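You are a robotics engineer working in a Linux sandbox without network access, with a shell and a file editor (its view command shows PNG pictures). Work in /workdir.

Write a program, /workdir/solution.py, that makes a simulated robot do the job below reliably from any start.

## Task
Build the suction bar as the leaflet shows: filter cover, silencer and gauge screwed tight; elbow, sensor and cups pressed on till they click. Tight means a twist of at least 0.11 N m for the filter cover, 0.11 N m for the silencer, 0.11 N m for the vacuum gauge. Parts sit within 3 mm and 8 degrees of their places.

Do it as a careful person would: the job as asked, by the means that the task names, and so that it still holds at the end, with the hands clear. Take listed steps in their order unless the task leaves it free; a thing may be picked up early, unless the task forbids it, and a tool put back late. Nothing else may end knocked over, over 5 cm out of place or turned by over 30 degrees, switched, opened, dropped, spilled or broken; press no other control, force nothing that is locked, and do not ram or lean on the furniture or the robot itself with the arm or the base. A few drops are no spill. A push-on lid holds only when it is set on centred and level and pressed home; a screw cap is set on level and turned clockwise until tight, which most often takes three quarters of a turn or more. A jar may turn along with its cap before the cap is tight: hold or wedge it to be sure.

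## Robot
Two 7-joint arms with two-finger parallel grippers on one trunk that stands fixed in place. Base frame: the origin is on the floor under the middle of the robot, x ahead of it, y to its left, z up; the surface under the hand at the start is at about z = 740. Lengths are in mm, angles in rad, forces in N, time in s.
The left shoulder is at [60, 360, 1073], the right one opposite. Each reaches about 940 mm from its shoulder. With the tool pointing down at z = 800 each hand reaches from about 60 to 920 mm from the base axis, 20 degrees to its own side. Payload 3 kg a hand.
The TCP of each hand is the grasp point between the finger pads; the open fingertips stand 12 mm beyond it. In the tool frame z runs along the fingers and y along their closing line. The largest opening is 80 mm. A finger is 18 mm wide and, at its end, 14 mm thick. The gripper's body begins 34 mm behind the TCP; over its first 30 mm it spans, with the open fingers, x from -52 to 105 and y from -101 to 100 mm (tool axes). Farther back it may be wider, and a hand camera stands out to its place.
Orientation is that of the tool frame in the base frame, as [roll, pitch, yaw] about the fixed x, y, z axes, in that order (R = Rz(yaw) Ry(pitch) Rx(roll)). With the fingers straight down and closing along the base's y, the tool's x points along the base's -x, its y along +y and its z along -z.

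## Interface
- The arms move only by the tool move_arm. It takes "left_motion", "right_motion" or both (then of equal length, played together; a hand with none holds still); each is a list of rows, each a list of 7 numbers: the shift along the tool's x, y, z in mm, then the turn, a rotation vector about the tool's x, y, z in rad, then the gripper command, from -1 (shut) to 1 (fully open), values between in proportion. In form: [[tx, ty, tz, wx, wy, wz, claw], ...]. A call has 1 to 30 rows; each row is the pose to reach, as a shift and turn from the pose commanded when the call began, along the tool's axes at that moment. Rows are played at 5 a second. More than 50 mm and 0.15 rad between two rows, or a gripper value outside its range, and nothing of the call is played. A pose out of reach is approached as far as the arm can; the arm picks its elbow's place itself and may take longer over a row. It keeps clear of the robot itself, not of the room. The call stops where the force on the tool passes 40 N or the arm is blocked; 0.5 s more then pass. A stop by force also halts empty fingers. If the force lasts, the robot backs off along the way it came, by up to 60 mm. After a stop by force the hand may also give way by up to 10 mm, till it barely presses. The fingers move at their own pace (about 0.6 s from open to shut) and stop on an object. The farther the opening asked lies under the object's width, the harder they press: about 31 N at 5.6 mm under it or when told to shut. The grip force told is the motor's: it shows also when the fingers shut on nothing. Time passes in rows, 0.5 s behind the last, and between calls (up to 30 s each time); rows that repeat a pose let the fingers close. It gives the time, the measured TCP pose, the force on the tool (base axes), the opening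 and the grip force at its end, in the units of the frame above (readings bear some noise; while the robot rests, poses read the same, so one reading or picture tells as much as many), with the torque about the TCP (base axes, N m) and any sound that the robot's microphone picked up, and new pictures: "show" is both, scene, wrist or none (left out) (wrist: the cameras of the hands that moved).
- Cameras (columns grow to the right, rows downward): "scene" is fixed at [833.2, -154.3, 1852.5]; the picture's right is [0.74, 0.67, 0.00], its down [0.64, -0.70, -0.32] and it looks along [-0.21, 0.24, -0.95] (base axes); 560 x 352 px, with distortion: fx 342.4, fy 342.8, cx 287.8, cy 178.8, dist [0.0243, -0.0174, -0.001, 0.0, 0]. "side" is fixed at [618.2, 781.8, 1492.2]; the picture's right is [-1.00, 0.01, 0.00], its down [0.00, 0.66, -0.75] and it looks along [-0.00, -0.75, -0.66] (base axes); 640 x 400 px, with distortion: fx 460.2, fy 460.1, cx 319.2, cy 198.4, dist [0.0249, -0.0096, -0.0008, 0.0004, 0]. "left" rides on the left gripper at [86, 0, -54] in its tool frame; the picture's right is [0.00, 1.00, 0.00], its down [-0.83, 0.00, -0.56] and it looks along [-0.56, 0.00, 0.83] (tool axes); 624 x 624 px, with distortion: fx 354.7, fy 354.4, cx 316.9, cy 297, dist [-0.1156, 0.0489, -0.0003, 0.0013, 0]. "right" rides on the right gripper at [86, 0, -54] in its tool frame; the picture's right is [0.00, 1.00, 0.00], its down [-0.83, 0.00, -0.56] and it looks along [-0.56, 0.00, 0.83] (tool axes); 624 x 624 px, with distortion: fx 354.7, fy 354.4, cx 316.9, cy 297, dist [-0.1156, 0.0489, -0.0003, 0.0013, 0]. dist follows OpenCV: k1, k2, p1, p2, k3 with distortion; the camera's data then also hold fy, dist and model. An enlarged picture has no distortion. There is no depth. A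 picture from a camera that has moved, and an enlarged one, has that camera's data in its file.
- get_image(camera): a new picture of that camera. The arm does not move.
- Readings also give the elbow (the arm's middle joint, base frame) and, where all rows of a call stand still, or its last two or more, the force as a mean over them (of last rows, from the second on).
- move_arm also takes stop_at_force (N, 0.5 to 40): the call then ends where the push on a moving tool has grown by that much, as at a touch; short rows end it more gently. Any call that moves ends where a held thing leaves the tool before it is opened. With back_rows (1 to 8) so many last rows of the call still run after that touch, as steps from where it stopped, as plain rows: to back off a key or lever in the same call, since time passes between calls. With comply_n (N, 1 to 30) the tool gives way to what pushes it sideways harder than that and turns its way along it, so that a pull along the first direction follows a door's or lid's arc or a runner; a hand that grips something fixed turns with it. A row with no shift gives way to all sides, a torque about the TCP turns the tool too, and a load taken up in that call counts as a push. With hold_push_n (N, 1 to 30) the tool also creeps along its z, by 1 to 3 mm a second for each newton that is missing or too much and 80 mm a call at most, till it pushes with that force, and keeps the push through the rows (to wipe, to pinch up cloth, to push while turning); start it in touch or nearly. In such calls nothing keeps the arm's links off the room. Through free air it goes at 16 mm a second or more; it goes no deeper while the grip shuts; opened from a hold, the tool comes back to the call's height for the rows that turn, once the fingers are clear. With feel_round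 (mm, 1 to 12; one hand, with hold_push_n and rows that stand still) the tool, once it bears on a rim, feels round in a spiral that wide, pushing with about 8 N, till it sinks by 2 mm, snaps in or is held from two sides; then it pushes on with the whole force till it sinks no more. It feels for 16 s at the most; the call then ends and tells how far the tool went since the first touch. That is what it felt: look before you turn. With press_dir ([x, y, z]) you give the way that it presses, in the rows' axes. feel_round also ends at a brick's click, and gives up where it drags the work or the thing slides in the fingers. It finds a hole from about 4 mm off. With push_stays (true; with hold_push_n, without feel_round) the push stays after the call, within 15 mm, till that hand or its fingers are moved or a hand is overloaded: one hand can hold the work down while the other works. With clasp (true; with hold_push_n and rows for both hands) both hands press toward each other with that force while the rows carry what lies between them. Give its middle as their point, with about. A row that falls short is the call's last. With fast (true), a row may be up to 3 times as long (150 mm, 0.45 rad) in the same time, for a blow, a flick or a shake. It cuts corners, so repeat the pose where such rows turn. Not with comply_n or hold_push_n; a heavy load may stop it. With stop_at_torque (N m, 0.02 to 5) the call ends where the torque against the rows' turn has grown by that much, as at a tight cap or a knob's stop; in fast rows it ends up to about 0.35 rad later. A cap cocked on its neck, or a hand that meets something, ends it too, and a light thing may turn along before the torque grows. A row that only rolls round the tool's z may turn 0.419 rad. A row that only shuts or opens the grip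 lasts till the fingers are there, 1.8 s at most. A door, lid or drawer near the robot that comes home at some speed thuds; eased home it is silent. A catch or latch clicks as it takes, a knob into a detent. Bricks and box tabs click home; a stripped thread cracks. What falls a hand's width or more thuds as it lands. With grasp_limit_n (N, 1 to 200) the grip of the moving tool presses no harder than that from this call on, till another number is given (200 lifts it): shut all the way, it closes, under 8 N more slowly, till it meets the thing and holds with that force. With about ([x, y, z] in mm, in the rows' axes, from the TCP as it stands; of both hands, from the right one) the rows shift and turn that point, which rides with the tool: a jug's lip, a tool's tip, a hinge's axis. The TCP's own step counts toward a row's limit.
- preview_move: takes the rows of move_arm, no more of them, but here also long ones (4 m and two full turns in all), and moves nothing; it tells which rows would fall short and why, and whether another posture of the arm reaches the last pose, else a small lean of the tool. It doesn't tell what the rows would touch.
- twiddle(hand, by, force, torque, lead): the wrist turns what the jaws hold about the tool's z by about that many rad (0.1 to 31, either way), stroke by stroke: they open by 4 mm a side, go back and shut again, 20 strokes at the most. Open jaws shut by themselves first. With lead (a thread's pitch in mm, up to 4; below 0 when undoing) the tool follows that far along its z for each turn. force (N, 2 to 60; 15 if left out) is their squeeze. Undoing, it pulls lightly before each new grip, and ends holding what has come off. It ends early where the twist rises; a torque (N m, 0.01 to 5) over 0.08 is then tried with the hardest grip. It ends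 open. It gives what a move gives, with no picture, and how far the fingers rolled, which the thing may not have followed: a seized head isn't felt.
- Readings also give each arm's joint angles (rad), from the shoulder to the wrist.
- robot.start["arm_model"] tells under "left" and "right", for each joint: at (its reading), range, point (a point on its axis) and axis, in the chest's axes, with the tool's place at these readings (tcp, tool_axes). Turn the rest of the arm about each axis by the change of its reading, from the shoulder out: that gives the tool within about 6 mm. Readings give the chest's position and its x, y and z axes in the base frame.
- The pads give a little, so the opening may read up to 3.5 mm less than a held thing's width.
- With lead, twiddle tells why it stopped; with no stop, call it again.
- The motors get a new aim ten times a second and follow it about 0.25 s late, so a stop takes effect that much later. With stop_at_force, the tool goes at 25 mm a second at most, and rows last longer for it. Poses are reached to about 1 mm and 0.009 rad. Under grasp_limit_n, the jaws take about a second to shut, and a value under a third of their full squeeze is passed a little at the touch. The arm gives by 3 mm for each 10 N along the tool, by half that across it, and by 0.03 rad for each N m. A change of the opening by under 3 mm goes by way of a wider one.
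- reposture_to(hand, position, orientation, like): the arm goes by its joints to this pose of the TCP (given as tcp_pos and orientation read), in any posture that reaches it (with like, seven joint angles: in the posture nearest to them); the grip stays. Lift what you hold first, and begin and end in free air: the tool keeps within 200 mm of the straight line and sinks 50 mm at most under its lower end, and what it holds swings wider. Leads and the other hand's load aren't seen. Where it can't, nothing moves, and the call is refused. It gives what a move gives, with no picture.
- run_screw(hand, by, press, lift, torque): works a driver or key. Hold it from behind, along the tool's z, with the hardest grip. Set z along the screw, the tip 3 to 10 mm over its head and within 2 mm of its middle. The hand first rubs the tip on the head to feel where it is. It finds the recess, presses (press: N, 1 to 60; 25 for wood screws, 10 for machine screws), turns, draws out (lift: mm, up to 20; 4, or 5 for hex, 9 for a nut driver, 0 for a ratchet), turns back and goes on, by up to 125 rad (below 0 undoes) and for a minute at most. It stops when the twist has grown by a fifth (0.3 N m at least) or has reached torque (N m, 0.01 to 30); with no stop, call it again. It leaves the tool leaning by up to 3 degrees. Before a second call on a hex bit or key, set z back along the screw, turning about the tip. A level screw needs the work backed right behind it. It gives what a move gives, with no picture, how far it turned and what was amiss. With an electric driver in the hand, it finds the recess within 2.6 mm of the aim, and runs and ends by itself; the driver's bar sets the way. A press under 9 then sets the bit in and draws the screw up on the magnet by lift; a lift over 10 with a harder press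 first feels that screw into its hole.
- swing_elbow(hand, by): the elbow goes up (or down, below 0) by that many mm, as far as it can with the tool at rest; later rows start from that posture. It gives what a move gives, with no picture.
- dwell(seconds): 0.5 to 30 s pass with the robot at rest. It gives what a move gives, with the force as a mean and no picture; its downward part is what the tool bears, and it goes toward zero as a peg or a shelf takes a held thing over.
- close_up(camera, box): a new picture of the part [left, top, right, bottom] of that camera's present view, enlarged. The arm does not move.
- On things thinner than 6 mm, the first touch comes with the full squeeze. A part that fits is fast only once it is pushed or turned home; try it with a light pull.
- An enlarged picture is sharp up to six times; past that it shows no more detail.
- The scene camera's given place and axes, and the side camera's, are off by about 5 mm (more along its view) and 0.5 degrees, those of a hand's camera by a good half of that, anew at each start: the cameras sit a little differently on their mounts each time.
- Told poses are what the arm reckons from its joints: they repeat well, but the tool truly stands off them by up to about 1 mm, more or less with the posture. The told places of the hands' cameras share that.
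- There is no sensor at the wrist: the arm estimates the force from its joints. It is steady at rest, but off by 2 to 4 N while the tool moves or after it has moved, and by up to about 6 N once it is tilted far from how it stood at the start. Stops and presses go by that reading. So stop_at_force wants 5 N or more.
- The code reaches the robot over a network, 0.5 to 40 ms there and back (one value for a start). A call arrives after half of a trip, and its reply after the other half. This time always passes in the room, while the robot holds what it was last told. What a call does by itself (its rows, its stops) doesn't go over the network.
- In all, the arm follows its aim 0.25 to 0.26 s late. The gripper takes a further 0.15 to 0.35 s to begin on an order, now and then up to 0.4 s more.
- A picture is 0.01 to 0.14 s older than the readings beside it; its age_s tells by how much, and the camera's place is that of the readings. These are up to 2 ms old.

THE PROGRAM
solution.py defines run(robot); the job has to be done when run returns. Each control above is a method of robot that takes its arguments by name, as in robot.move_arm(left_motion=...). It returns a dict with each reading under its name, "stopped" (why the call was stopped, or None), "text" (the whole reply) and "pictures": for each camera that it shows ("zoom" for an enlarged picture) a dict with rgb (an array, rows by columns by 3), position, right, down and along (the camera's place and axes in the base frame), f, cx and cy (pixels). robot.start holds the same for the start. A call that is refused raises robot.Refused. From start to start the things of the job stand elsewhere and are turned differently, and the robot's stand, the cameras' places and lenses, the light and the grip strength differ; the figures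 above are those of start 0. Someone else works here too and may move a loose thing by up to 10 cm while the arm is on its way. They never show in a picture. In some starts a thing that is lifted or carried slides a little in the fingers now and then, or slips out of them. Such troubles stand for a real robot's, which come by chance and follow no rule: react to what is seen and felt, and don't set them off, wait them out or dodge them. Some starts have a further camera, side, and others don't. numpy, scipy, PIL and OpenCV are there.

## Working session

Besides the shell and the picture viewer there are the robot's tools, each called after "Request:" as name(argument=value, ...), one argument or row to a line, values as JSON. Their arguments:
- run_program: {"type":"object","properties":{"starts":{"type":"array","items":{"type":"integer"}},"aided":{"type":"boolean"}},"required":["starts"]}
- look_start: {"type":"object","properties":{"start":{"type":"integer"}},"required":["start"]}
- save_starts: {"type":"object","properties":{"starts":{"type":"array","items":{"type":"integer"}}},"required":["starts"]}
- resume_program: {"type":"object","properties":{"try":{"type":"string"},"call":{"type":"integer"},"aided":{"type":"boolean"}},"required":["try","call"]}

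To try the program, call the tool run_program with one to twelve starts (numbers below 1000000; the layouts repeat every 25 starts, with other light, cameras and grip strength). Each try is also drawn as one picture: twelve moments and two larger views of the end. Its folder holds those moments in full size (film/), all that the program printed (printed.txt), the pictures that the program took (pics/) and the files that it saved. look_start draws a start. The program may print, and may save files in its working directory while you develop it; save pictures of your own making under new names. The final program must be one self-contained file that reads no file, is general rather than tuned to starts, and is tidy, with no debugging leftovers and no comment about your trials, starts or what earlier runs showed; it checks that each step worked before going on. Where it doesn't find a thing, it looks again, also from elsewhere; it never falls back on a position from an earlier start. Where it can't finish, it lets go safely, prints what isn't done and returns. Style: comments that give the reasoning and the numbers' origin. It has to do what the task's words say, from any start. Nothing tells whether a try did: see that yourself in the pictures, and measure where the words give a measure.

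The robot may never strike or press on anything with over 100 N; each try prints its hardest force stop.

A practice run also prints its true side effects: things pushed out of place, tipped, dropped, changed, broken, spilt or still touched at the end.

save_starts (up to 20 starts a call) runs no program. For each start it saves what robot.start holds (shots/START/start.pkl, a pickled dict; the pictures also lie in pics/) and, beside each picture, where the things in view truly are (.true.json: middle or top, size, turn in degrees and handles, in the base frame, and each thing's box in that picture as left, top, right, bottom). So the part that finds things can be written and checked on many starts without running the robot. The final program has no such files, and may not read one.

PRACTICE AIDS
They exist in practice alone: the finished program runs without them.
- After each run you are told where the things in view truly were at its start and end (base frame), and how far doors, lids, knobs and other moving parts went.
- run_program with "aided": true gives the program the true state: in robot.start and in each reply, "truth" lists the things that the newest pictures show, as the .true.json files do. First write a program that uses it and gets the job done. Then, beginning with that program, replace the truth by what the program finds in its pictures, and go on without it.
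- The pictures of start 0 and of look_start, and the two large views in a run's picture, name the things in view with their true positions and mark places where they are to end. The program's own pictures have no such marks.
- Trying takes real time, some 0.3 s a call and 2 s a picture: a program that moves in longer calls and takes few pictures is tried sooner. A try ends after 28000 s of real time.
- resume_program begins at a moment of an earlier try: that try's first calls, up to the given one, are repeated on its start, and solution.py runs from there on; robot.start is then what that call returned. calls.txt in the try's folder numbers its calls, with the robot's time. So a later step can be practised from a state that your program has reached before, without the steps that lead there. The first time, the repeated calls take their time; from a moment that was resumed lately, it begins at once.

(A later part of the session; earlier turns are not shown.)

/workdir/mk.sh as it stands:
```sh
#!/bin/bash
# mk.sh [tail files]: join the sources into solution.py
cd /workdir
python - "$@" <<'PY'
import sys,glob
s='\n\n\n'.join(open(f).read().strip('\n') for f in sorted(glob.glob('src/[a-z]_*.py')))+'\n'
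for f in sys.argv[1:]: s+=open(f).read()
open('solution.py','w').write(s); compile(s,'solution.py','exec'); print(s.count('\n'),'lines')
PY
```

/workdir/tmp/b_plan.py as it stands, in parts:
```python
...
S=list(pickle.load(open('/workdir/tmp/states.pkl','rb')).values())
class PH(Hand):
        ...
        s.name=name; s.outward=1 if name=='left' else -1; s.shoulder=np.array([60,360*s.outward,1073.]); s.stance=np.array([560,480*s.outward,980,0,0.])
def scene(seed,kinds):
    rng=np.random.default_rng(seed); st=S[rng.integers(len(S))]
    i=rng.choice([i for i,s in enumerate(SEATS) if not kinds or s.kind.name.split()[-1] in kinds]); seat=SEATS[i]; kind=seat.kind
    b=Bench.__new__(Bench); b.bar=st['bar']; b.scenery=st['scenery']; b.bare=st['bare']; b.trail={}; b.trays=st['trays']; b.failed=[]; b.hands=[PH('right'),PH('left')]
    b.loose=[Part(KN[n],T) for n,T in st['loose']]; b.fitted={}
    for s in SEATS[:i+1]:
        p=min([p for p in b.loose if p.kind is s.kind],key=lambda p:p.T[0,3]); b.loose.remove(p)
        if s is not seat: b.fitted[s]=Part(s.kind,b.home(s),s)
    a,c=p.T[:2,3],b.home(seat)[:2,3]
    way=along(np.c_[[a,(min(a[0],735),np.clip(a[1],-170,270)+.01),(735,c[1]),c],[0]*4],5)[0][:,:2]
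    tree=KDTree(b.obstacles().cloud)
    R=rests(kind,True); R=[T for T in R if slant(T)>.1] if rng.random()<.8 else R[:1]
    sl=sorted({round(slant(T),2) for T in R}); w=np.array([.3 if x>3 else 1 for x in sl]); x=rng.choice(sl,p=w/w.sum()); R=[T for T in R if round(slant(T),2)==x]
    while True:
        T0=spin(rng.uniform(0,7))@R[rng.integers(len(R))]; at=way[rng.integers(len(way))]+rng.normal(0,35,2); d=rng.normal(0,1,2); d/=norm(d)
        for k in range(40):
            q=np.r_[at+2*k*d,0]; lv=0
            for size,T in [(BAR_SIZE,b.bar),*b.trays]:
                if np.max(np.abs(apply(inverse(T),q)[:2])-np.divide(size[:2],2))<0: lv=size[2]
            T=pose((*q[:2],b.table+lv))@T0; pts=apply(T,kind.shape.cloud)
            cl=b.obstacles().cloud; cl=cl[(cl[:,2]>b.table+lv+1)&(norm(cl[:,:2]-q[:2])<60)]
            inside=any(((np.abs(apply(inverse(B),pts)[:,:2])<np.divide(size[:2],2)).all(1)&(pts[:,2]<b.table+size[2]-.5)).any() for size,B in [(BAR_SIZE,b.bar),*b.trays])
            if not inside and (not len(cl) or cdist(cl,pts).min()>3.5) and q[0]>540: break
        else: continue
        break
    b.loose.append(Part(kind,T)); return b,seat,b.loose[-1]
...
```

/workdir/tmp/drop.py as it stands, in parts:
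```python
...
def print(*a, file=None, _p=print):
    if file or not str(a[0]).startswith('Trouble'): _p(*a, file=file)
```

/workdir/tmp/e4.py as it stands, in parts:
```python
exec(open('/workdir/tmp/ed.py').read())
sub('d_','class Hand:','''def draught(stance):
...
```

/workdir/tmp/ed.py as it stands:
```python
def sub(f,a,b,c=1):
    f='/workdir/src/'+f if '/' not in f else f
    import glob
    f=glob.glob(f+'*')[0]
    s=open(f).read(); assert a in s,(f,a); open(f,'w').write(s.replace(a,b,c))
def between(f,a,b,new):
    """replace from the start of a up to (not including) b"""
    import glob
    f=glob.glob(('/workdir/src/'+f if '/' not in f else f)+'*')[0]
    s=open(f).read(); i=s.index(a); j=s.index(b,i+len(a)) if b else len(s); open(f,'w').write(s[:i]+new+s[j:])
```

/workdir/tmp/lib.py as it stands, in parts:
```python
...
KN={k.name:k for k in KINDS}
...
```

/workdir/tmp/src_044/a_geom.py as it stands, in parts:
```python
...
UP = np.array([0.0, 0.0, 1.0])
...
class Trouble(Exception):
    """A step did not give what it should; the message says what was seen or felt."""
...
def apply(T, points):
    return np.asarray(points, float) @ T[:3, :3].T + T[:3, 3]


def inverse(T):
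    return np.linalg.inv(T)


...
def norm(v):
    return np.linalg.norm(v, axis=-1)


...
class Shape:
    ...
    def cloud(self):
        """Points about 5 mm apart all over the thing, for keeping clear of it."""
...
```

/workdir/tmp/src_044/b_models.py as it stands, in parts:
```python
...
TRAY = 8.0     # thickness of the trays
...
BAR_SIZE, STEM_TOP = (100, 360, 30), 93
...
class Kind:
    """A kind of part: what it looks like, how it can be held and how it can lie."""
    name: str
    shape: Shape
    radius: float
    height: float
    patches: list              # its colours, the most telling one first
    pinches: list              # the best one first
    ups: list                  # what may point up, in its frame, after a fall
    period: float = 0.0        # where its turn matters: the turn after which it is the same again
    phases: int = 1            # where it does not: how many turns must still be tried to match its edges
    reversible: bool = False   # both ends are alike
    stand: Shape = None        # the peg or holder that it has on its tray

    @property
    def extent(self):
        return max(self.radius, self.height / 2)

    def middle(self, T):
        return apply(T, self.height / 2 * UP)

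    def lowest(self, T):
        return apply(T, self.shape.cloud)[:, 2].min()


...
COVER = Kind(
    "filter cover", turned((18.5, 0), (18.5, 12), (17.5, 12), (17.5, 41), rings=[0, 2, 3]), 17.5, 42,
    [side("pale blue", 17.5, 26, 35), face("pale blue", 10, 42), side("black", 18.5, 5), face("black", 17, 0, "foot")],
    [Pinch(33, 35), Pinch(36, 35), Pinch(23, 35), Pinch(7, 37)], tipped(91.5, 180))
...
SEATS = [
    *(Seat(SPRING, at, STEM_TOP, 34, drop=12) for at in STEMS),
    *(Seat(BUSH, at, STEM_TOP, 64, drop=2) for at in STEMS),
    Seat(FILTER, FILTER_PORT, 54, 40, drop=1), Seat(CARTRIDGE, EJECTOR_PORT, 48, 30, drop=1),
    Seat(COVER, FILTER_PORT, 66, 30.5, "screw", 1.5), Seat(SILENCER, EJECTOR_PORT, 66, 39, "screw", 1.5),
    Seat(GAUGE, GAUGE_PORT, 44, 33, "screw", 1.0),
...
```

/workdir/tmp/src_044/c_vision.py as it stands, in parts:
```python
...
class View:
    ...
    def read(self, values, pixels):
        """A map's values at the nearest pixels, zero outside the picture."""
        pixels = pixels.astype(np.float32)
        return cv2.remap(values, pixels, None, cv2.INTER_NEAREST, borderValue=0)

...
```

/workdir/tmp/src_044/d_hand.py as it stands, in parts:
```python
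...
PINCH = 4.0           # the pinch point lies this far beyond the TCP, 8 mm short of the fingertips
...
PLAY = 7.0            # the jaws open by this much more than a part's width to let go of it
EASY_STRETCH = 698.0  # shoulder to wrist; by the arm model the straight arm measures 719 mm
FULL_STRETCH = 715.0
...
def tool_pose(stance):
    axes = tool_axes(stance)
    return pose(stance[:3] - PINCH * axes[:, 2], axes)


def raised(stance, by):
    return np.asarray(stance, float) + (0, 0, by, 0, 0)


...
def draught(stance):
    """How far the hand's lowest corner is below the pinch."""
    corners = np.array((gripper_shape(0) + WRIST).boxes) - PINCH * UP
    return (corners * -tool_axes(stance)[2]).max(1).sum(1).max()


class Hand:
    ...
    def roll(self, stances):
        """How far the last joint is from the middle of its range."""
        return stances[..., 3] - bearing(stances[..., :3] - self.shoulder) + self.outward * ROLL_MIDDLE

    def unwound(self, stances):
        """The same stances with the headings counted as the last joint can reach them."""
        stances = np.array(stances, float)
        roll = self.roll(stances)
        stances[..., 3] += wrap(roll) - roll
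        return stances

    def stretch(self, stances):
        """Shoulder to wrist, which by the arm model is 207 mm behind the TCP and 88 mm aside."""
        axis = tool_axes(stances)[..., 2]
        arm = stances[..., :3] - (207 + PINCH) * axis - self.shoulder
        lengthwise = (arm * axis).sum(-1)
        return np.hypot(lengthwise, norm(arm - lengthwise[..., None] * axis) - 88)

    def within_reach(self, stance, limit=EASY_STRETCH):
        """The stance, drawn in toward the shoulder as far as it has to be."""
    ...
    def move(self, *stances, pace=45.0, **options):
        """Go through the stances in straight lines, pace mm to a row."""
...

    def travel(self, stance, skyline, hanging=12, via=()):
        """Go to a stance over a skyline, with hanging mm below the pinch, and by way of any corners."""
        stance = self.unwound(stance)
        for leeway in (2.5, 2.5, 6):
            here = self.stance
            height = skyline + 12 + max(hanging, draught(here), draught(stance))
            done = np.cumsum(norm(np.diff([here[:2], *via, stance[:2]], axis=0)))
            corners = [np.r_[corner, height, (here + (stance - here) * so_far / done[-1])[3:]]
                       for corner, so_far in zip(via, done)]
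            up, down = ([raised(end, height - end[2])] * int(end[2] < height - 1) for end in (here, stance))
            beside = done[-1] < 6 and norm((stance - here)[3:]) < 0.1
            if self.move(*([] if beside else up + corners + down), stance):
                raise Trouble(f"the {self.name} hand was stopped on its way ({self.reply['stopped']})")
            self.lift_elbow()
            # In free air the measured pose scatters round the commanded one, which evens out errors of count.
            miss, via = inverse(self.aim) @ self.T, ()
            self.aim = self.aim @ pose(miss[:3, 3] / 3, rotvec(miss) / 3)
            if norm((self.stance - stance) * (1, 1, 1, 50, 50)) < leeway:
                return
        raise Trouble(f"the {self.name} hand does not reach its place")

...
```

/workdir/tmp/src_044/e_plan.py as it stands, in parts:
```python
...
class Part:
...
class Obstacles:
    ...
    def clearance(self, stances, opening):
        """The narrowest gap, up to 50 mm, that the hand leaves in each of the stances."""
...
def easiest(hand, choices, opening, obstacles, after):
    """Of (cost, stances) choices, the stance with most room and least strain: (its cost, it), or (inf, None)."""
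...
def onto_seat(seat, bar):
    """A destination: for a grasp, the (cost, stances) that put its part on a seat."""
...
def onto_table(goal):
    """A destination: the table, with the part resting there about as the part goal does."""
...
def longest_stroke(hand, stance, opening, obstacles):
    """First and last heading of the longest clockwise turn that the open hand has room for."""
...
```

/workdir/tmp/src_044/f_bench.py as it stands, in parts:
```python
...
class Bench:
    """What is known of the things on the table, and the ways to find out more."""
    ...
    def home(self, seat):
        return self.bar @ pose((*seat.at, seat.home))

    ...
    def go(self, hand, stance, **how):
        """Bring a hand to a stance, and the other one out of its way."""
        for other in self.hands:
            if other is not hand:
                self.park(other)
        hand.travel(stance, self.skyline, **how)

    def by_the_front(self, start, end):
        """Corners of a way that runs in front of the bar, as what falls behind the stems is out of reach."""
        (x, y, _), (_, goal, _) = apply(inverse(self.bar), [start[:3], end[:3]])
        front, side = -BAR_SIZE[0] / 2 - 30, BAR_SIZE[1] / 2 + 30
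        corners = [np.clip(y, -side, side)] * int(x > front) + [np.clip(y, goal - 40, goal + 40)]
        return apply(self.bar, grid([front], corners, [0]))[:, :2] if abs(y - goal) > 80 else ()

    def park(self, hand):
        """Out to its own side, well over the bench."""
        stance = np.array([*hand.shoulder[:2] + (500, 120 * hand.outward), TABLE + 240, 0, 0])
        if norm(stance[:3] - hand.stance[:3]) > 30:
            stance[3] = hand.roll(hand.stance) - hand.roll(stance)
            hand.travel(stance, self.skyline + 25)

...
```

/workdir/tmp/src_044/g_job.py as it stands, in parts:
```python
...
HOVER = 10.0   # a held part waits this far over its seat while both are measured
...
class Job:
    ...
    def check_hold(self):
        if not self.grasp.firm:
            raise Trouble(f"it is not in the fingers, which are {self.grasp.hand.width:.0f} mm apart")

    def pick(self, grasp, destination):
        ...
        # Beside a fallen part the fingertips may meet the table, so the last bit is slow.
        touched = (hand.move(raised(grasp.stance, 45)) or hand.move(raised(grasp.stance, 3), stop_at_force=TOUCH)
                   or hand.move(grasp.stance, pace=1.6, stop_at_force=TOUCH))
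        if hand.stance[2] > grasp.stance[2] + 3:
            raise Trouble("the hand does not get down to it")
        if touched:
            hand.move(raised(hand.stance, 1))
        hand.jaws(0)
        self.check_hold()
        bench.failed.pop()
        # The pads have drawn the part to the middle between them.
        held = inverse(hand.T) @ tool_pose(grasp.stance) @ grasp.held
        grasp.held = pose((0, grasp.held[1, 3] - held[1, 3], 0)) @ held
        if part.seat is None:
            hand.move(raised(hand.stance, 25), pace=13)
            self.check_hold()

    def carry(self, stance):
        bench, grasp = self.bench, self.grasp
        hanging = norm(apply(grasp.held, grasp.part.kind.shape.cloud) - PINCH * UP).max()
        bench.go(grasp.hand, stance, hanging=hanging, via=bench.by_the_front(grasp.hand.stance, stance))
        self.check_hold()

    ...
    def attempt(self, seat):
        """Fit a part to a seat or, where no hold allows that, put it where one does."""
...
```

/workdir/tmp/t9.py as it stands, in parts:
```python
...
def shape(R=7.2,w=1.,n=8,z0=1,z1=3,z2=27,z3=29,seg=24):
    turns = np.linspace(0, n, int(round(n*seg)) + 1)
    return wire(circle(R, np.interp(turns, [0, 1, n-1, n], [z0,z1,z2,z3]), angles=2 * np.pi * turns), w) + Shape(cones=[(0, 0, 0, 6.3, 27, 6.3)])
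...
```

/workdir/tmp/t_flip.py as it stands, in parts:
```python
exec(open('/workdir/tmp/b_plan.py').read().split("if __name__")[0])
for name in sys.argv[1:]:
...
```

```bash
cd /workdir && python - <<'EOF'
exec(open('tmp/ed.py').read())
between('f_', '    def by_the_front(', '    def park(', '''    def by_the_front(self, start, end, gap):
        """The corners of a way between two stances that runs in front of the bar, with a gap to it."""
        (x0, y0, _), (x1, y1, _) = apply(inverse(self.bar), [start[:3], end[:3]])
        front, side = -BAR_SIZE[0] / 2 - gap, BAR_SIZE[1] / 2 + gap
        far, crossing = abs(y1 - y0) > 80, (x0 > front) != (x1 > front)
        ys = [np.clip(y0, -side, side)] * int(far and x0 > front) + [np.clip(y0, y1 - 40, y1 + 40)] * int(far or crossing)
        places = [apply(self.bar, (front, y, 0))[:2] for y in ys]
        done = np.cumsum(norm(np.diff([start[:2], *places, end[:2]], axis=0)))
        return [np.r_[place, (start + (end - start) * so_far / done[-1])[2:]] for place, so_far in zip(places, done)]

    def low_way(self, grasp, end):
        """Stances that carry a part along the bar's front, each leg no higher than it has to be.

        Should the part slip, it neither bounces off the table nor falls behind the stems, out of reach.
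        """
        start, end, hanging, obstacles = grasp.hand.stance, grasp.hand.unwound(end), grasp.hanging, self.obstacles()
        corners, way = [start, *self.by_the_front(start, end, hanging + OVER), end], []
        for a, b in zip(corners, corners[1:]):
            leg = np.linspace(a, b, 25)
            beneath = KDTree(leg[:, :2]).query(obstacles.cloud[:, :2])[0] < hanging + OVER
            # Any loose part may have been moved into the way, and the cover is the tallest.
            leg[:, 2] = obstacles.cloud[beneath, 2].max(initial=self.table + TRAY + COVER.height) + OVER + hanging
            safe = self.skyline + OVER + max(hanging, draught(a), draught(b))
            while leg[0, 2] < safe and obstacles.clearance(leg, grasp.width).min() < OVER:
                leg[:, 2] += 5
            way += [leg[0], leg[-1]]
        return way[int(start[2] > way[0][2]):len(way) - int(end[2] > way[-1][2])]

''')
between('d_', '    def travel(', '                raise Trouble(f"the {self.name} hand was stopped', '''    def travel(self, stance, skyline, hanging=12, via=()):
        """Go to a stance by way of the given ones or else over a skyline, with hanging mm below the pinch."""
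        stance = self.unwound(stance)
        for leeway in (2.5, 2.5, 6):
            here = self.stance
            height = skyline + OVER + max(hanging, draught(here), draught(stance))
            over = [raised(end, height - end[2]) for end in (here, stance) if end[2] < height - 1]
            beside = norm((stance - here)[:2]) < 6 and norm((stance - here)[3:]) < 0.1
            if self.move(*([] if beside else via or over), stance):
''')
sub('d_', '''EASY_STRETCH = ''', '''OVER = 12.0           # a hand on its way keeps this far from things, as it cuts corners and its load may slide
EASY_STRETCH = ''')
sub('e_', '''    @property
    def firm(self):''', '''    @property
    def hanging(self):
        """How far the part reaches from the pinch, whichever way it swings."""
        return norm(apply(self.held, self.part.kind.shape.cloud) - PINCH * UP).max()

    @property
    def firm(self):''')
between('g_', '        hanging = norm(apply(grasp.held', '        self.check_hold()', '''        bench.go(grasp.hand, stance, hanging=grasp.hanging, via=bench.low_way(grasp, stance))
''')
EOF
./mk.sh; cat tmp/lib.py | head -30; sed -n 60,80p tmp/b_plan.py
```

```text
2051 lines
import glob,pickle,json,time,sys
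for _f in sorted(glob.glob('/workdir/src/[a-z]_*.py')): exec(compile(open(_f).read(),_f,'exec'))
np.set_printoptions(precision=2,suppress=True,linewidth=170)
def truth(s):
    T={}
    for f in glob.glob(f'/workdir/shots/{s%25}/pics/*.true.json'):
        for t in json.load(open(f))['things']: T[(t['name'],tuple(t['centre']))]=t
    out=[]
    for t in T.values():
        n=t['name'].split()[-1]; c=np.array(t['centre'][:2]+[748.]); a=np.radians(t['yaw']); u=np.array([np.cos(a),np.sin(a),0])
        if n=='elbow': c=c+6*u
        out.append((n,c,a))
        if n=='cartridge': out+=[(m,c+60*(i+1)*u,a) for i,m in enumerate(['silencer','gauge','sensor'])]
    return out
def overlay(view,items,scale=1,text=''):
    im=np.clip(view.image,0,255).astype(np.uint8)[...,::-1].copy()
    im=cv2.resize(im,None,fx=scale,fy=scale,interpolation=cv2.INTER_CUBIC)
    for k,(shape,T,*rest) in enumerate(items):
        _,px,_=view.outline(shape,T,rest[0] if rest else (),max(0.7,4/view.scale(T[:3,3])/scale))
        for p in (px+.5)*scale-.5: cv2.circle(im,tuple(int(round(x*8)) for x in p),6,[(0,255,0),(255,0,255),(0,255,255)][k%3],-1,cv2.LINE_AA,3)
    cv2.putText(im,text,(3,16),0,0.55,(0,255,255),1)
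    return im
def montage(ims,cols,out='/workdir/tmp/a.png',sc=1):
    ims=[cv2.resize(i,None,fx=sc,fy=sc,interpolation=cv2.INTER_AREA) for i in ims]
    H=max(i.shape[0] for i in ims);W=max(i.shape[1] for i in ims)
    ims=[cv2.copyMakeBorder(i,0,H-i.shape[0],0,W-i.shape[1],0) for i in ims]
    while len(ims)%cols: ims.append(np.zeros_like(ims[0]))
    cv2.imwrite(out,np.vstack([np.hstack(ims[i:i+cols]) for i in range(0,len(ims),cols)]))
KN={k.name:k for k in KINDS}
def loadall(f):
        c[k].append((ok,n))
        if not ok or t>40 or os.environ.get('V'): print(seed,k,p.round().astype(int),f's{s:.0f} y{y:.0f}',ok,int(t),' | '.join(log)[:130])
    print({k:f'{sum(o for o,_ in v)}/{len(v)} n{np.mean([n for _,n in v]):.1f}' for k,v in c.items()},sum(o[2] for o in out)/N,'t',np.mean([o[-1] for o in out]))
```

```bash
cd /workdir && python - <<'EOF'
exec(open('tmp/ed.py').read())
between('f_', '            leg = np.linspace(a, b, 25)', '            while leg[0, 2] < safe', '''            leg, safe = np.linspace(a, b, 25), self.skyline + OVER + max(hanging, draught(a), draught(b))
            beneath = KDTree(leg[:, :2]).query(obstacles.cloud[:, :2])[0] < hanging + OVER
            # Any loose part may have been moved into the way, and the cover is the tallest.
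            top = obstacles.cloud[beneath, 2].max(initial=self.table + TRAY + COVER.height)
            leg[:, 2] = min(safe, top + OVER + hanging)
''')
EOF
cat > tmp/t_low.py <<'EOF'
src=open('/workdir/tmp/b_plan.py').read(); exec(src[:src.index('def scene')])
st_=collections.defaultdict(list)
class Sim(Job):
    def __init__(s,b): s.bench=b; s.grasp=None
    def pick(s,g,*a): s.bench.loose.remove(g.part); s.grasp=g; g.hand.stance=raised(g.stance,25)
    def carry(s,end):
        g,b=s.grasp,s.bench; t=time.time(); way=[g.hand.stance,*b.low_way(g,end),g.hand.unwound(end)]; t=time.time()-t
        rows=np.vstack([np.linspace(p,q,int(max(norm((q-p)[:3])/4,norm((q-p)[3:])/.03))+2) for p,q in zip(way,way[1:])])
        ob=b.obstacles(); tree=KDTree(ob.cloud); mid=(norm(rows[:,:2]-way[0][:2])>1)&(norm(rows[:,:2]-way[-1][:2])>1)
        pc=min(tree.query(apply(tool_pose(r)@g.held,g.part.kind.shape.cloud))[0].min() for r in rows[mid])
        n=sum(int(max(norm((q-p)[:3])/45,norm((q-p)[3:])/.135))+2 for p,q in zip(way,way[1:]))-1
        st_[g.part.kind.name].append((ob.clearance(rows[mid],g.width).min(),pc,rows[mid,2].mean(),b.skyline+12+g.hanging,n,g.hand.stretch(rows).max(),np.abs(g.hand.roll(rows)).max(),t))
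        if os.environ.get('V'): print(g.part.kind.name,[list(w[:3].round().astype(int).tolist()) for w in way])
        g.hand.stance=end
    def set_down(s,berth):
        g=s.grasp; _,st=easiest(g.hand,onto_table(berth)(g),g.width+PLAY,s.bench.obstacles(),g.hand.stance); s.carry(raised(st,50)); s.bench.loose.append(berth)
    def set_on(s,seat):
        g=s.grasp; _,st=easiest(g.hand,onto_seat(seat,s.bench.bar)(g),g.width+PLAY,s.bench.obstacles(),g.hand.stance)
        if seat.joint=='screw': st[3],_=longest_stroke(g.hand,st,g.width+PLAY,s.bench.obstacles())
        s.carry(raised(st,seat.way+HOVER-seat.drop)); raise StopIteration
for st in S[:int(sys.argv[1])]:
    b=Bench.__new__(Bench); b.bar=st['bar']; b.scenery=st['scenery']; b.bare=st['bare']; b.trail={}; b.trays=st['trays']; b.failed=[]; b.hands=[PH('right'),PH('left')]
    b.loose=[Part(KN[n],T) for n,T in st['loose']]; b.fitted={}; j=Sim(b)
    for seat in SEATS:
        try:
            for _ in range(3): j.attempt(seat)
        except StopIteration: b.fitted[seat]=Part(seat.kind,b.home(seat),seat)
for k,v in st_.items():
    v=np.array(v); print(f'{k:18} hand {v[:,0].min():.1f} part {v[:,1].min():.1f} z {v[:,2].mean():.0f} old {v[:,3].mean():.0f} rows {v[:,4].mean():.0f} stretch {v[:,5].max():.0f} roll {v[:,6].max():.2f} t {v[:,7].mean():.2f}')
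EOF
V=1 python tmp/t_low.py 1 | head -21 | cut -c1-200; time python tmp/t_low.py 12
```

```text
spring [[738, 325, 795], [738, 325, 826], [723, 267, 826], [723, 267, 826], [723, 226, 826], [723, 226, 869], [834, 186, 869], [834, 186, 866]]
spring [[781, 341, 796], [781, 341, 826], [723, 267, 826], [723, 267, 826], [723, 135, 826], [723, 135, 869], [834, 95, 869], [834, 95, 866]]
spring [[825, 357, 796], [825, 357, 826], [723, 267, 826], [723, 267, 826], [723, 45, 826], [723, 45, 869], [834, 5, 869], [834, 5, 866]]
spring [[868, 372, 797], [868, 372, 826], [723, 267, 826], [723, 267, 826], [723, -46, 826], [723, -46, 869], [834, -86, 869], [834, -86, 866]]
bush [[756, 276, 785], [756, 276, 817], [732, 258, 817], [732, 258, 817], [732, 226, 817], [732, 226, 860], [834, 186, 860], [834, 186, 855]]
bush [[799, 292, 785], [799, 292, 817], [732, 258, 817], [732, 258, 817], [732, 135, 817], [732, 135, 860], [834, 95, 860], [834, 95, 855]]
bush [[842, 307, 785], [842, 307, 817], [732, 258, 817], [732, 258, 817], [732, 45, 817], [732, 45, 860], [834, 5, 860], [834, 5, 855]]
bush [[885, 322, 785], [885, 322, 837], [732, 258, 837], [732, 258, 817], [732, -46, 817], [732, -46, 860], [834, -86, 860], [834, -86, 855]]
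filter [[663, 106, 791], [663, 106, 822], [727, 106, 822], [727, 106, 826], [788, 132, 826], [788, 132, 822]]
ejector cartridge [[667, -14, 803], [667, -14, 832], [717, 10, 832], [717, 10, 832], [788, 50, 832], [788, 50, 828]]
filter cover [[665, 45, 805], [665, 45, 839], [710, 92, 839], [710, 92, 871], [788, 132, 871], [788, 132, 848]]
silencer [[668, -75, 799], [668, -75, 833], [717, 10, 833], [717, 10, 849], [788, 50, 849], [788, 50, 843]]
gauge [[668, -135, 800], [668, -135, 830], [719, -72, 830], [719, -72, 845], [788, -32, 845], [788, -32, 821]]
sensor [[670, -195, 798], [670, -195, 831], [718, -140, 831], [718, -140, 863], [788, -100, 863], [788, -100, 812]]
elbow [[663, 172, 793], [663, 172, 827], [722, 172, 827], [722, 172, 827], [788, 206, 827], [788, 206, 812]]
cup [[836, -223, 805], [836, -223, 836], [714, -177, 836], [714, -177, 836], [714, -126, 836], [714, -126, 879], [834, -86, 879], [834, -86, 875]]
cup [[842, -301, 805], [842, -301, 836], [714, -177, 836], [714, -177, 836], [714, -35, 836], [714, -35, 879], [834, 5, 879], [834, 5, 875]]
cup [[926, -217, 805], [926, -217, 861], [714, -177, 861], [714, -177, 836], [714, 55, 836], [714, 55, 879], [834, 95, 879], [834, 95, 875]]
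cup [[932, -294, 805], [932, -294, 836], [714, -177, 836], [714, -177, 836], [714, -38, 836], [714, -38, 836], [588, 2, 836], [588, 2, 822]]
cup [[588, 2, 797], [588, 2, 836], [714, 146, 836], [714, 146, 879], [834, 186, 879], [834, 186, 875]]
spring             hand 19.8 part 12.8 z 841 old 869 rows 20 stretch 697 roll 2.55 t 0.02
spring             hand 18.6 part 12.8 z 840 old 869 rows 20 stretch 705 roll 2.60 t 0.02
bush               hand 12.3 part 15.0 z 832 old 861 rows 19 stretch 705 roll 2.58 t 0.02
filter             hand 15.6 part 14.5 z 825 old 866 rows 12 stretch 677 roll 2.61 t 0.02
ejector cartridge  hand 20.4 part 14.4 z 833 old 876 rows 11 stretch 704 roll 2.65 t 0.02
filter cover       hand 29.5 part 32.8 z 859 old 882 rows 31 stretch 676 roll 2.31 t 0.02
silencer           hand 19.8 part 15.8 z 842 old 876 rows 17 stretch 705 roll 2.50 t 0.02
gauge              hand 16.4 part 33.4 z 839 old 874 rows 16 stretch 712 roll 0.74 t 0.03
sensor             hand 24.8 part 31.9 z 850 old 875 rows 14 stretch 687 roll 2.11 t 0.01
elbow              hand 13.2 part 25.1 z 827 old 870 rows 11 stretch 633 roll 1.35 t 0.02
cup                hand 12.5 part 13.8 z 849 old 899 rows 19 stretch 741 roll 2.64 t 0.02
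real	2m49.864s
user	2m45.531s
sys	0m2.094s
```

```bash
cd /workdir && python - <<'EOF'
exec(open('tmp/ed.py').read())
between('f_', '        start, end, hanging, obstacles = grasp.hand.stance', '    def park(', '''        hand, hanging, obstacles = grasp.hand, grasp.hanging, self.obstacles()
        start, end = hand.stance, hand.unwound(end)
        corners, way = [start, *self.by_the_front(start, end, hanging + OVER), end], [start]
        for a, b in zip(corners, corners[1:]):
            leg = np.array([hand.within_reach(stance, FULL_STRETCH + 2) for stance in np.linspace(a, b, 25)])
            beneath = KDTree(leg[:, :2]).query(obstacles.cloud[:, :2])[0] < hanging + OVER
            # Any loose part may have been moved into the way, and the cover is the tallest.
            top = obstacles.cloud[beneath, 2].max(initial=self.table + TRAY + COVER.height)
            safe = self.skyline + OVER + max(hanging, draught(a), draught(b))
            leg[:, 2] = min(safe, top + OVER + hanging)
            while leg[0, 2] < safe and obstacles.clearance(leg, grasp.width).min() < OVER:
                leg[:, 2] += 5
            way += [leg[0]] * int(leg[0, 2] > way[-1][2]) + [leg[-1]]
        return way[1:-1] if end[2] > way[-1][2] else way[1:]

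''')
EOF
sed -i "s/        if os.environ.get('V')/        if g.hand.stretch(rows).max()>720 or os.environ.get('V')/; s/list(w\[:3\].round().astype(int).tolist())/(w*(1,1,1,57,57)).round().astype(int).tolist()/" tmp/t_low.py; V=1 python tmp/t_low.py 1 | sed -n '3p;8p;11p;18,20p' | cut -c1-250; python tmp/t_low.py 10 | cut -c1-250
```

```text
spring [[825, 357, 796, 0, -22], [825, 357, 826, 0, -22], [723, 267, 826, -9, -22], [723, 45, 826, -22, -22], [723, 45, 869, -22, -22], [834, 5, 869, -30, -22], [834, 5, 866, -30, -22]]
bush [[885, 322, 785, -149, 42], [885, 322, 837, -149, 42], [732, 258, 837, -169, 42], [732, -46, 817, -206, 42], [732, -46, 860, -206, 42], [834, -86, 860, -219, 42], [834, -86, 855, -219, 42]]
filter cover [[665, 45, 805, -99, 0], [665, 45, 839, -99, 0], [710, 92, 839, -47, 0], [710, 92, 871, -47, 0], [788, 132, 871, 23, 0], [788, 132, 848, 23, 0]]
cup [[926, -217, 805, 159, 42], [926, -217, 861, 159, 42], [714, -177, 861, 182, 42], [714, 55, 836, 206, 42], [714, 55, 879, 206, 42], [834, 95, 879, 219, 42], [834, 95, 875, 219, 42]]
cup [[932, -294, 805, 189, 36], [932, -294, 836, 189, 36], [714, -177, 836, 208, 36], [714, -38, 836, 218, 36], [588, 2, 836, 228, 36], [588, 2, 822, 228, 36]]
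cup [[588, 2, 797, -20, -8], [588, 2, 836, -20, -8], [714, 146, 836, -8, -8], [714, 146, 879, -8, -8], [834, 186, 879, 0, -8], [834, 186, 875, 0, -8]]
cup [[852, -308, 805, -99, 36], [852, -308, 836, -99, 36], [698, -181, 836, 11, 36], [698, -181, 856, 11, 36], [714, 55, 856, 145, 36], [714, 55, 879, 145, 36], [834, 95, 879, 219, 36], [834, 95, 875, 219, 36]]
spring             hand 18.6 part 12.8 z 840 old 869 rows 18 stretch 705 roll 2.60 t 0.02
bush               hand 12.3 part 15.0 z 833 old 861 rows 18 stretch 705 roll 2.58 t 0.03
filter             hand 15.6 part 14.5 z 825 old 866 rows 12 stretch 677 roll 2.61 t 0.02
ejector cartridge  hand 20.4 part 14.4 z 833 old 876 rows 9 stretch 704 roll 2.65 t 0.02
filter cover       hand 29.5 part 32.8 z 859 old 882 rows 31 stretch 676 roll 2.31 t 0.02
silencer           hand 19.8 part 15.8 z 842 old 876 rows 17 stretch 705 roll 2.50 t 0.02
gauge              hand 16.4 part 33.4 z 839 old 874 rows 16 stretch 712 roll 0.74 t 0.03
sensor             hand 24.8 part 31.9 z 850 old 875 rows 14 stretch 687 roll 2.11 t 0.02
elbow              hand 13.2 part 25.1 z 827 old 870 rows 9 stretch 633 roll 1.35 t 0.02
cup                hand 13.2 part 13.8 z 849 old 899 rows 18 stretch 729 roll 2.64 t 0.03
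```

```bash
cd /workdir && ./mk.sh && python tmp/lint.py | grep -v arity; ./mk.sh tmp/dev.py
```

```text
2053 lines
long 1499 122
foreign attrs ['Refused', 'as_matrix', 'as_rotvec', 'close_up', 'get_image', 'move_arm', 'normal', 'query', 'start', 'swing_elbow', 'x']
2201 lines
```

Request:
run_program(
  starts=[227,206,233,234,235,236,237,238],
  aided=true,
)

```text
start 227: the program ran to its end; ended at 842 s after 517 calls; force stops 0; side effects: none; picture: runs/045_start227/film.png
truly, at the start (base frame, mm): coil spring middle [663.0, 395.0, 763.0], turned -102.0 degrees; brass bush middle [652.0, 344.0, 757.0], turned -102.0 degrees; coil spring middle [708.0, 386.0, 763.0], turned -102.0 degrees; brass bush middle [697.0, 335.0, 757.0], turned -102.0 degrees; coil spring middle [753.0, 376.0, 763.0], turned -102.0 degrees; brass bush middle [743.0, 325.0, 757.0], turned -102.0 degrees; coil spring middle [798.0, 367.0, 763.0], turned -102.0 degrees; brass bush middle [788.0, 316.0, 757.0], turned -102.0 degrees; white filter middle [681.0, 173.0, 761.0], turned -84.0 degrees; ejector cartridge middle [694.0, 53.0, 766.0], turned -84.0 degrees; suction cup middle [674.0, -244.0, 765.0], turned -87.0 degrees; suction cup middle [764.0, -239.0, 765.0], turned -87.0 degrees; suction cup middle [678.0, -322.0, 765.0], turned -87.0 degrees; suction cup middle [768.0, -317.0, 765.0], turned -87.0 degrees; air elbow middle [674.0, 238.0, 763.0], turned -84.0 degrees; filter cover middle [687.0, 113.0, 769.0], turned -84.0 degrees
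truly, at the end (base frame, mm): coil spring middle [834.0, 185.0, 789.0], turned -123.0 degrees; brass bush middle [834.0, 185.0, 813.0], turned -112.0 degrees; coil spring middle [835.0, 95.0, 789.0], turned -131.0 degrees; brass bush middle [834.0, 95.0, 813.0], turned -112.0 degrees; coil spring middle [834.0, 4.0, 789.0], turned -123.0 degrees; brass bush middle [834.0, 5.0, 813.0], turned -122.0 degrees; coil spring middle [834.0, -85.0, 789.0], turned -132.0 degrees; brass bush middle [834.0, -86.0, 813.0], turned -112.0 degrees; white filter middle [788.0, 132.0, 793.0], turned -125.0 degrees; ejector cartridge middle [788.0, 50.0, 788.0], turned -44.0 degrees; suction cup middle [834.0, -86.0, 840.0], turned -77.0 degrees; suction cup middle [834.0, 95.0, 840.0], turned -123.0 degrees; suction cup middle [834.0, 4.0, 840.0], turned -67.0 degrees; suction cup middle [834.0, 185.0, 840.0], turned -51.0 degrees; air elbow middle [788.0, 206.0, 785.0], turned -90.0 degrees; filter cover middle [788.0, 132.0, 792.0], turned 19.0 degrees
Trouble with the silencer: it is no longer where it was.
Trouble with the cup: the right hand was stopped on its way (stopped in row 11 (right hand): the held thing left the tool; the commanded pose is now the measured one).
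The suction bar is built.

start 206: the program ran to its end; ended at 881 s after 506 calls; force stops 2, the hardest at 46 N; side effects: none; picture: runs/045_start206/film.png
truly, at the start (base frame, mm): coil spring middle [701.0, 435.0, 763.0], turned -120.0 degrees; brass bush middle [676.0, 389.0, 757.0], turned -120.0 degrees; coil spring middle [741.0, 412.0, 763.0], turned -120.0 degrees; brass bush middle [716.0, 367.0, 757.0], turned -120.0 degrees; coil spring middle [781.0, 389.0, 763.0], turned -120.0 degrees; brass bush middle [756.0, 344.0, 757.0], turned -120.0 degrees; coil spring middle [821.0, 366.0, 763.0], turned -120.0 degrees; brass bush middle [796.0, 321.0, 757.0], turned -120.0 degrees; white filter middle [642.0, 109.0, 761.0], turned -92.0 degrees; ejector cartridge middle [639.0, -10.0, 766.0], turned -92.0 degrees; suction cup middle [750.0, -213.0, 765.0], turned -103.0 degrees; suction cup middle [837.0, -234.0, 765.0], turned -103.0 degrees; suction cup middle [732.0, -289.0, 765.0], turned -103.0 degrees; suction cup middle [820.0, -310.0, 765.0], turned -103.0 degrees; air elbow middle [644.0, 175.0, 763.0], turned -92.0 degrees; filter cover middle [640.0, 50.0, 769.0], turned -92.0 degrees
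truly, at the end (base frame, mm): coil spring middle [834.0, 185.0, 789.0], turned -140.0 degrees; brass bush middle [834.0, 185.0, 813.0], turned -141.0 degrees; coil spring middle [834.0, 95.0, 789.0], turned -129.0 degrees; brass bush middle [834.0, 95.0, 813.0], turned -130.0 degrees; coil spring middle [834.0, 5.0, 789.0], turned -160.0 degrees; brass bush middle [834.0, 4.0, 813.0], turned -140.0 degrees; coil spring middle [833.0, -86.0, 789.0], turned 149.0 degrees; brass bush middle [834.0, -86.0, 813.0], turned -149.0 degrees; white filter middle [788.0, 132.0, 793.0], turned -61.0 degrees; ejector cartridge middle [788.0, 50.0, 788.0], turned -92.0 degrees; suction cup middle [834.0, 4.0, 840.0], turned -94.0 degrees; suction cup middle [834.0, 185.0, 840.0], turned -51.0 degrees; suction cup middle [834.0, -86.0, 840.0], turned -64.0 degrees; suction cup middle [834.0, 95.0, 840.0], turned -94.0 degrees; air elbow middle [788.0, 206.0, 785.0], turned -90.0 degrees; filter cover middle [788.0, 132.0, 792.0], turned 112.0 degrees
Trouble with the spring: it is not in the fingers, which are 0 mm apart.
The suction bar is built.

start 233: the program ran to its end; ended at 781 s after 485 calls; force stops 0; side effects: none; picture: runs/045_start233/film.png
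truly, at the start (base frame, mm): coil spring middle [666.0, 378.0, 763.0], turned -84.0 degrees; brass bush middle [671.0, 326.0, 757.0], turned -84.0 degrees; coil spring middle [711.0, 383.0, 763.0], turned -84.0 degrees; brass bush middle [717.0, 331.0, 757.0], turned -84.0 degrees; coil spring middle [757.0, 388.0, 763.0], turned -84.0 degrees; brass bush middle [763.0, 336.0, 757.0], turned -84.0 degrees; coil spring middle [803.0, 393.0, 763.0], turned -84.0 degrees; brass bush middle [809.0, 341.0, 757.0], turned -84.0 degrees; white filter middle [677.0, 159.0, 761.0], turned -84.0 degrees; ejector cartridge middle [690.0, 40.0, 766.0], turned -84.0 degrees; suction cup middle [735.0, -259.0, 765.0], turned -86.0 degrees; suction cup middle [825.0, -252.0, 765.0], turned -86.0 degrees; suction cup middle [741.0, -336.0, 765.0], turned -86.0 degrees; suction cup middle [830.0, -330.0, 765.0], turned -86.0 degrees; air elbow middle [669.0, 224.0, 763.0], turned -84.0 degrees; filter cover middle [683.0, 99.0, 769.0], turned -84.0 degrees
truly, at the end (base frame, mm): coil spring middle [834.0, 185.0, 789.0], turned -93.0 degrees; brass bush middle [834.0, 185.0, 813.0], turned -93.0 degrees; coil spring middle [834.0, 95.0, 789.0], turned -103.0 degrees; brass bush middle [834.0, 95.0, 813.0], turned -104.0 degrees; coil spring middle [834.0, 4.0, 789.0], turned -89.0 degrees; brass bush middle [834.0, 5.0, 813.0], turned -113.0 degrees; coil spring middle [833.0, -85.0, 789.0], turned -113.0 degrees; brass bush middle [834.0, -86.0, 813.0], turned -124.0 degrees; white filter middle [788.0, 131.0, 793.0], turned -47.0 degrees; ejector cartridge middle [788.0, 50.0, 788.0], turned -123.0 degrees; suction cup middle [834.0, -86.0, 840.0], turned -76.0 degrees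; suction cup middle [834.0, 95.0, 840.0], turned -96.0 degrees; suction cup middle [834.0, 5.0, 840.0], turned -66.0 degrees; suction cup middle [834.0, 186.0, 840.0], turned -26.0 degrees; air elbow middle [788.0, 206.0, 785.0], turned -90.0 degrees; filter cover middle [788.0, 132.0, 792.0], turned 120.0 degrees
The suction bar is built.

start 234: the program ran to its end; ended at 760 s after 481 calls; force stops 0; side effects: none; picture: runs/045_start234/film.png
truly, at the start (base frame, mm): coil spring middle [667.0, 421.0, 763.0], turned -109.0 degrees; brass bush middle [650.0, 372.0, 757.0], turned -109.0 degrees; coil spring middle [711.0, 406.0, 763.0], turned -109.0 degrees; brass bush middle [693.0, 357.0, 757.0], turned -109.0 degrees; coil spring middle [754.0, 391.0, 763.0], turned -109.0 degrees; brass bush middle [737.0, 342.0, 757.0], turned -109.0 degrees; coil spring middle [797.0, 376.0, 763.0], turned -109.0 degrees; brass bush middle [780.0, 326.0, 757.0], turned -109.0 degrees; white filter middle [712.0, 178.0, 761.0], turned -92.0 degrees; ejector cartridge middle [709.0, 58.0, 766.0], turned -92.0 degrees; suction cup middle [781.0, -219.0, 765.0], turned -91.0 degrees; suction cup middle [871.0, -221.0, 765.0], turned -91.0 degrees; suction cup middle [780.0, -297.0, 765.0], turned -91.0 degrees; suction cup middle [870.0, -299.0, 765.0], turned -91.0 degrees; air elbow middle [714.0, 244.0, 763.0], turned -92.0 degrees; filter cover middle [710.0, 118.0, 769.0], turned -92.0 degrees
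truly, at the end (base frame, mm): coil spring middle [834.0, 185.0, 789.0], turned -128.0 degrees; brass bush middle [834.0, 186.0, 813.0], turned -109.0 degrees; coil spring middle [834.0, 95.0, 789.0], turned -128.0 degrees; brass bush middle [834.0, 95.0, 813.0], turned -130.0 degrees; coil spring middle [833.0, 4.0, 789.0], turned -141.0 degrees; brass bush middle [834.0, 5.0, 813.0], turned -129.0 degrees; coil spring middle [833.0, -86.0, 789.0], turned 140.0 degrees; brass bush middle [834.0, -86.0, 813.0], turned -150.0 degrees; white filter middle [788.0, 132.0, 793.0], turned -122.0 degrees; ejector cartridge middle [788.0, 49.0, 788.0], turned -81.0 degrees; suction cup middle [834.0, 4.0, 840.0], turned -81.0 degrees; suction cup middle [834.0, 185.0, 840.0], turned -52.0 degrees; suction cup middle [834.0, -86.0, 840.0], turned -64.0 degrees; suction cup middle [834.0, 95.0, 840.0], turned -92.0 degrees; air elbow middle [788.0, 206.0, 785.0], turned -90.0 degrees; filter cover middle [788.0, 132.0, 792.0], turned 23.0 degrees
The suction bar is built.

start 235: the program ran to its end; ended at 840 s after 505 calls; force stops 0; side effects: none; picture: runs/045_start235/film.png
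truly, at the start (base frame, mm): coil spring middle [765.0, 359.0, 763.0], turned -90.0 degrees; brass bush middle [765.0, 307.0, 757.0], turned -90.0 degrees; coil spring middle [811.0, 359.0, 763.0], turned -90.0 degrees; brass bush middle [811.0, 307.0, 757.0], turned -90.0 degrees; coil spring middle [857.0, 359.0, 763.0], turned -90.0 degrees; brass bush middle [857.0, 307.0, 757.0], turned -90.0 degrees; coil spring middle [903.0, 359.0, 763.0], turned -90.0 degrees; brass bush middle [903.0, 307.0, 757.0], turned -90.0 degrees; white filter middle [666.0, 161.0, 761.0], turned -97.0 degrees; ejector cartridge middle [651.0, 42.0, 766.0], turned -97.0 degrees; suction cup middle [657.0, -243.0, 765.0], turned -90.0 degrees; suction cup middle [747.0, -242.0, 765.0], turned -90.0 degrees; suction cup middle [658.0, -321.0, 765.0], turned -90.0 degrees; suction cup middle [748.0, -320.0, 765.0], turned -90.0 degrees; air elbow middle [674.0, 227.0, 763.0], turned -97.0 degrees; filter cover middle [658.0, 102.0, 769.0], turned -97.0 degrees
truly, at the end (base frame, mm): coil spring middle [834.0, 186.0, 789.0], turned -100.0 degrees; brass bush middle [834.0, 186.0, 813.0], turned -100.0 degrees; coil spring middle [834.0, 96.0, 789.0], turned -110.0 degrees; brass bush middle [834.0, 95.0, 813.0], turned -99.0 degrees; coil spring middle [834.0, 5.0, 789.0], turned -109.0 degrees; brass bush middle [834.0, 4.0, 813.0], turned -105.0 degrees; coil spring middle [834.0, -86.0, 789.0], turned -117.0 degrees; brass bush middle [834.0, -87.0, 813.0], turned -150.0 degrees; white filter middle [788.0, 132.0, 793.0], turned -128.0 degrees; ejector cartridge middle [788.0, 50.0, 788.0], turned -97.0 degrees; suction cup middle [834.0, 4.0, 840.0], turned -69.0 degrees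; suction cup middle [834.0, 95.0, 840.0], turned -5.0 degrees; suction cup middle [834.0, -86.0, 840.0], turned -59.0 degrees; suction cup middle [834.0, 185.0, 840.0], turned -32.0 degrees; air elbow middle [788.0, 206.0, 785.0], turned -90.0 degrees; filter cover middle [788.0, 132.0, 792.0], turned 106.0 degrees
Trouble with the bush: it is not in the fingers, which are 0 mm apart.
The suction bar is built.

start 236: the program ran to its end; ended at 957 s after 552 calls; force stops 0; side effects: none; picture: runs/045_start236/film.png
truly, at the start (base frame, mm): coil spring middle [736.0, 423.0, 763.0], turned -116.0 degrees; brass bush middle [713.0, 377.0, 757.0], turned -116.0 degrees; coil spring middle [777.0, 403.0, 763.0], turned -116.0 degrees; brass bush middle [754.0, 356.0, 757.0], turned -116.0 degrees; coil spring middle [818.0, 383.0, 763.0], turned -116.0 degrees; brass bush middle [795.0, 336.0, 757.0], turned -116.0 degrees; coil spring middle [860.0, 362.0, 763.0], turned -116.0 degrees; brass bush middle [837.0, 316.0, 757.0], turned -116.0 degrees; white filter middle [665.0, 154.0, 761.0], turned -104.0 degrees; ejector cartridge middle [637.0, 37.0, 766.0], turned -104.0 degrees; suction cup middle [668.0, -234.0, 765.0], turned -95.0 degrees; suction cup middle [757.0, -243.0, 765.0], turned -95.0 degrees; suction cup middle [661.0, -312.0, 765.0], turned -95.0 degrees; suction cup middle [750.0, -320.0, 765.0], turned -95.0 degrees; air elbow middle [681.0, 218.0, 763.0], turned -104.0 degrees; filter cover middle [651.0, 96.0, 769.0], turned -104.0 degrees
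truly, at the end (base frame, mm): coil spring middle [835.0, 185.0, 789.0], turned -156.0 degrees; brass bush middle [834.0, 185.0, 813.0], turned -126.0 degrees; coil spring middle [834.0, 95.0, 789.0], turned -136.0 degrees; brass bush middle [834.0, 95.0, 813.0], turned -87.0 degrees; coil spring middle [834.0, 4.0, 789.0], turned -137.0 degrees; brass bush middle [834.0, 4.0, 813.0], turned -147.0 degrees; coil spring middle [834.0, -86.0, 789.0], turned 123.0 degrees; brass bush middle [834.0, -86.0, 813.0], turned -166.0 degrees; white filter middle [788.0, 131.0, 793.0], turned -125.0 degrees; suction cup middle [834.0, 4.0, 840.0], turned -85.0 degrees; suction cup middle [834.0, 185.0, 840.0], turned -177.0 degrees; suction cup middle [834.0, -86.0, 840.0], turned -75.0 degrees; suction cup middle [834.0, 95.0, 840.0], turned -111.0 degrees; air elbow middle [788.0, 206.0, 785.0], turned -91.0 degrees; filter cover middle [788.0, 132.0, 792.0], turned 100.0 degrees; silencer middle [788.0, 50.0, 798.0], turned 61.0 degrees
Trouble with the cup: the right hand was stopped on its way (stopped in row 13 (right hand): the held thing left the tool; the commanded pose is now the measured one).
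Trouble with the cup: it is not in the fingers, which are 0 mm apart.
The suction bar is built.

start 237: the program ran to its end; ended at 788 s after 484 calls; force stops 0; side effects: none; picture: runs/045_start237/film.png
truly, at the start (base frame, mm): coil spring middle [686.0, 402.0, 763.0], turned -104.0 degrees; brass bush middle [673.0, 352.0, 757.0], turned -104.0 degrees; coil spring middle [731.0, 391.0, 763.0], turned -104.0 degrees; brass bush middle [718.0, 340.0, 757.0], turned -104.0 degrees; coil spring middle [775.0, 379.0, 763.0], turned -104.0 degrees; brass bush middle [762.0, 329.0, 757.0], turned -104.0 degrees; coil spring middle [820.0, 368.0, 763.0], turned -104.0 degrees; brass bush middle [807.0, 317.0, 757.0], turned -104.0 degrees; white filter middle [641.0, 164.0, 761.0], turned -96.0 degrees; ejector cartridge middle [628.0, 45.0, 766.0], turned -96.0 degrees; suction cup middle [710.0, -245.0, 765.0], turned -111.0 degrees; suction cup middle [794.0, -277.0, 765.0], turned -111.0 degrees; suction cup middle [682.0, -318.0, 765.0], turned -111.0 degrees; suction cup middle [766.0, -350.0, 765.0], turned -111.0 degrees; air elbow middle [648.0, 230.0, 763.0], turned -96.0 degrees; filter cover middle [635.0, 104.0, 769.0], turned -96.0 degrees
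truly, at the end (base frame, mm): coil spring middle [834.0, 186.0, 789.0], turned -123.0 degrees; brass bush middle [834.0, 185.0, 813.0], turned -105.0 degrees; coil spring middle [834.0, 95.0, 789.0], turned -125.0 degrees; brass bush middle [834.0, 95.0, 813.0], turned -125.0 degrees; coil spring middle [834.0, 4.0, 789.0], turned -124.0 degrees; brass bush middle [834.0, 5.0, 813.0], turned -125.0 degrees; coil spring middle [834.0, -85.0, 789.0], turned -135.0 degrees; brass bush middle [834.0, -86.0, 813.0], turned -135.0 degrees; white filter middle [788.0, 131.0, 793.0], turned -128.0 degrees; ejector cartridge middle [788.0, 50.0, 788.0], turned -96.0 degrees; suction cup middle [834.0, 4.0, 840.0], turned -91.0 degrees; suction cup middle [834.0, 185.0, 840.0], turned -68.0 degrees; suction cup middle [834.0, -86.0, 840.0], turned -91.0 degrees; suction cup middle [834.0, 95.0, 840.0], turned -91.0 degrees; air elbow middle [788.0, 206.0, 785.0], turned -91.0 degrees; filter cover middle [788.0, 132.0, 792.0], turned 107.0 degrees
The suction bar is built.

start 238: the program ran to its end; ended at 768 s after 481 calls; force stops 0; side effects: none; picture: runs/045_start238/film.png
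truly, at the start (base frame, mm): coil spring middle [623.0, 376.0, 763.0], turned -113.0 degrees; brass bush middle [603.0, 328.0, 757.0], turned -113.0 degrees; coil spring middle [665.0, 358.0, 763.0], turned -113.0 degrees; brass bush middle [645.0, 310.0, 757.0], turned -113.0 degrees; coil spring middle [708.0, 340.0, 763.0], turned -113.0 degrees; brass bush middle [688.0, 292.0, 757.0], turned -113.0 degrees; coil spring middle [750.0, 322.0, 763.0], turned -113.0 degrees; brass bush middle [730.0, 274.0, 757.0], turned -113.0 degrees; white filter middle [654.0, 63.0, 761.0], turned -87.0 degrees; ejector cartridge middle [659.0, -57.0, 766.0], turned -87.0 degrees; suction cup middle [791.0, -261.0, 765.0], turned -98.0 degrees; suction cup middle [880.0, -275.0, 765.0], turned -98.0 degrees; suction cup middle [779.0, -339.0, 765.0], turned -98.0 degrees; suction cup middle [868.0, -352.0, 765.0], turned -98.0 degrees; air elbow middle [651.0, 129.0, 763.0], turned -87.0 degrees; filter cover middle [656.0, 3.0, 769.0], turned -87.0 degrees
truly, at the end (base frame, mm): coil spring middle [834.0, 185.0, 789.0], turned -119.0 degrees; brass bush middle [834.0, 186.0, 813.0], turned -123.0 degrees; coil spring middle [834.0, 94.0, 789.0], turned -124.0 degrees; brass bush middle [834.0, 95.0, 813.0], turned -123.0 degrees; coil spring middle [834.0, 4.0, 789.0], turned -123.0 degrees; brass bush middle [834.0, 4.0, 813.0], turned -133.0 degrees; coil spring middle [834.0, -86.0, 789.0], turned -132.0 degrees; brass bush middle [834.0, -86.0, 813.0], turned -133.0 degrees; white filter middle [788.0, 131.0, 793.0], turned -56.0 degrees; ejector cartridge middle [788.0, 50.0, 788.0], turned -77.0 degrees; suction cup middle [834.0, 4.0, 840.0], turned -78.0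 degrees; suction cup middle [834.0, 185.0, 840.0], turned -58.0 degrees; suction cup middle [834.0, -86.0, 840.0], turned -78.0 degrees; suction cup middle [834.0, 95.0, 840.0], turned -89.0 degrees; air elbow middle [788.0, 206.0, 785.0], turned -90.0 degrees; filter cover middle [788.0, 132.0, 792.0], turned 136.0 degrees
The suction bar is built.
```

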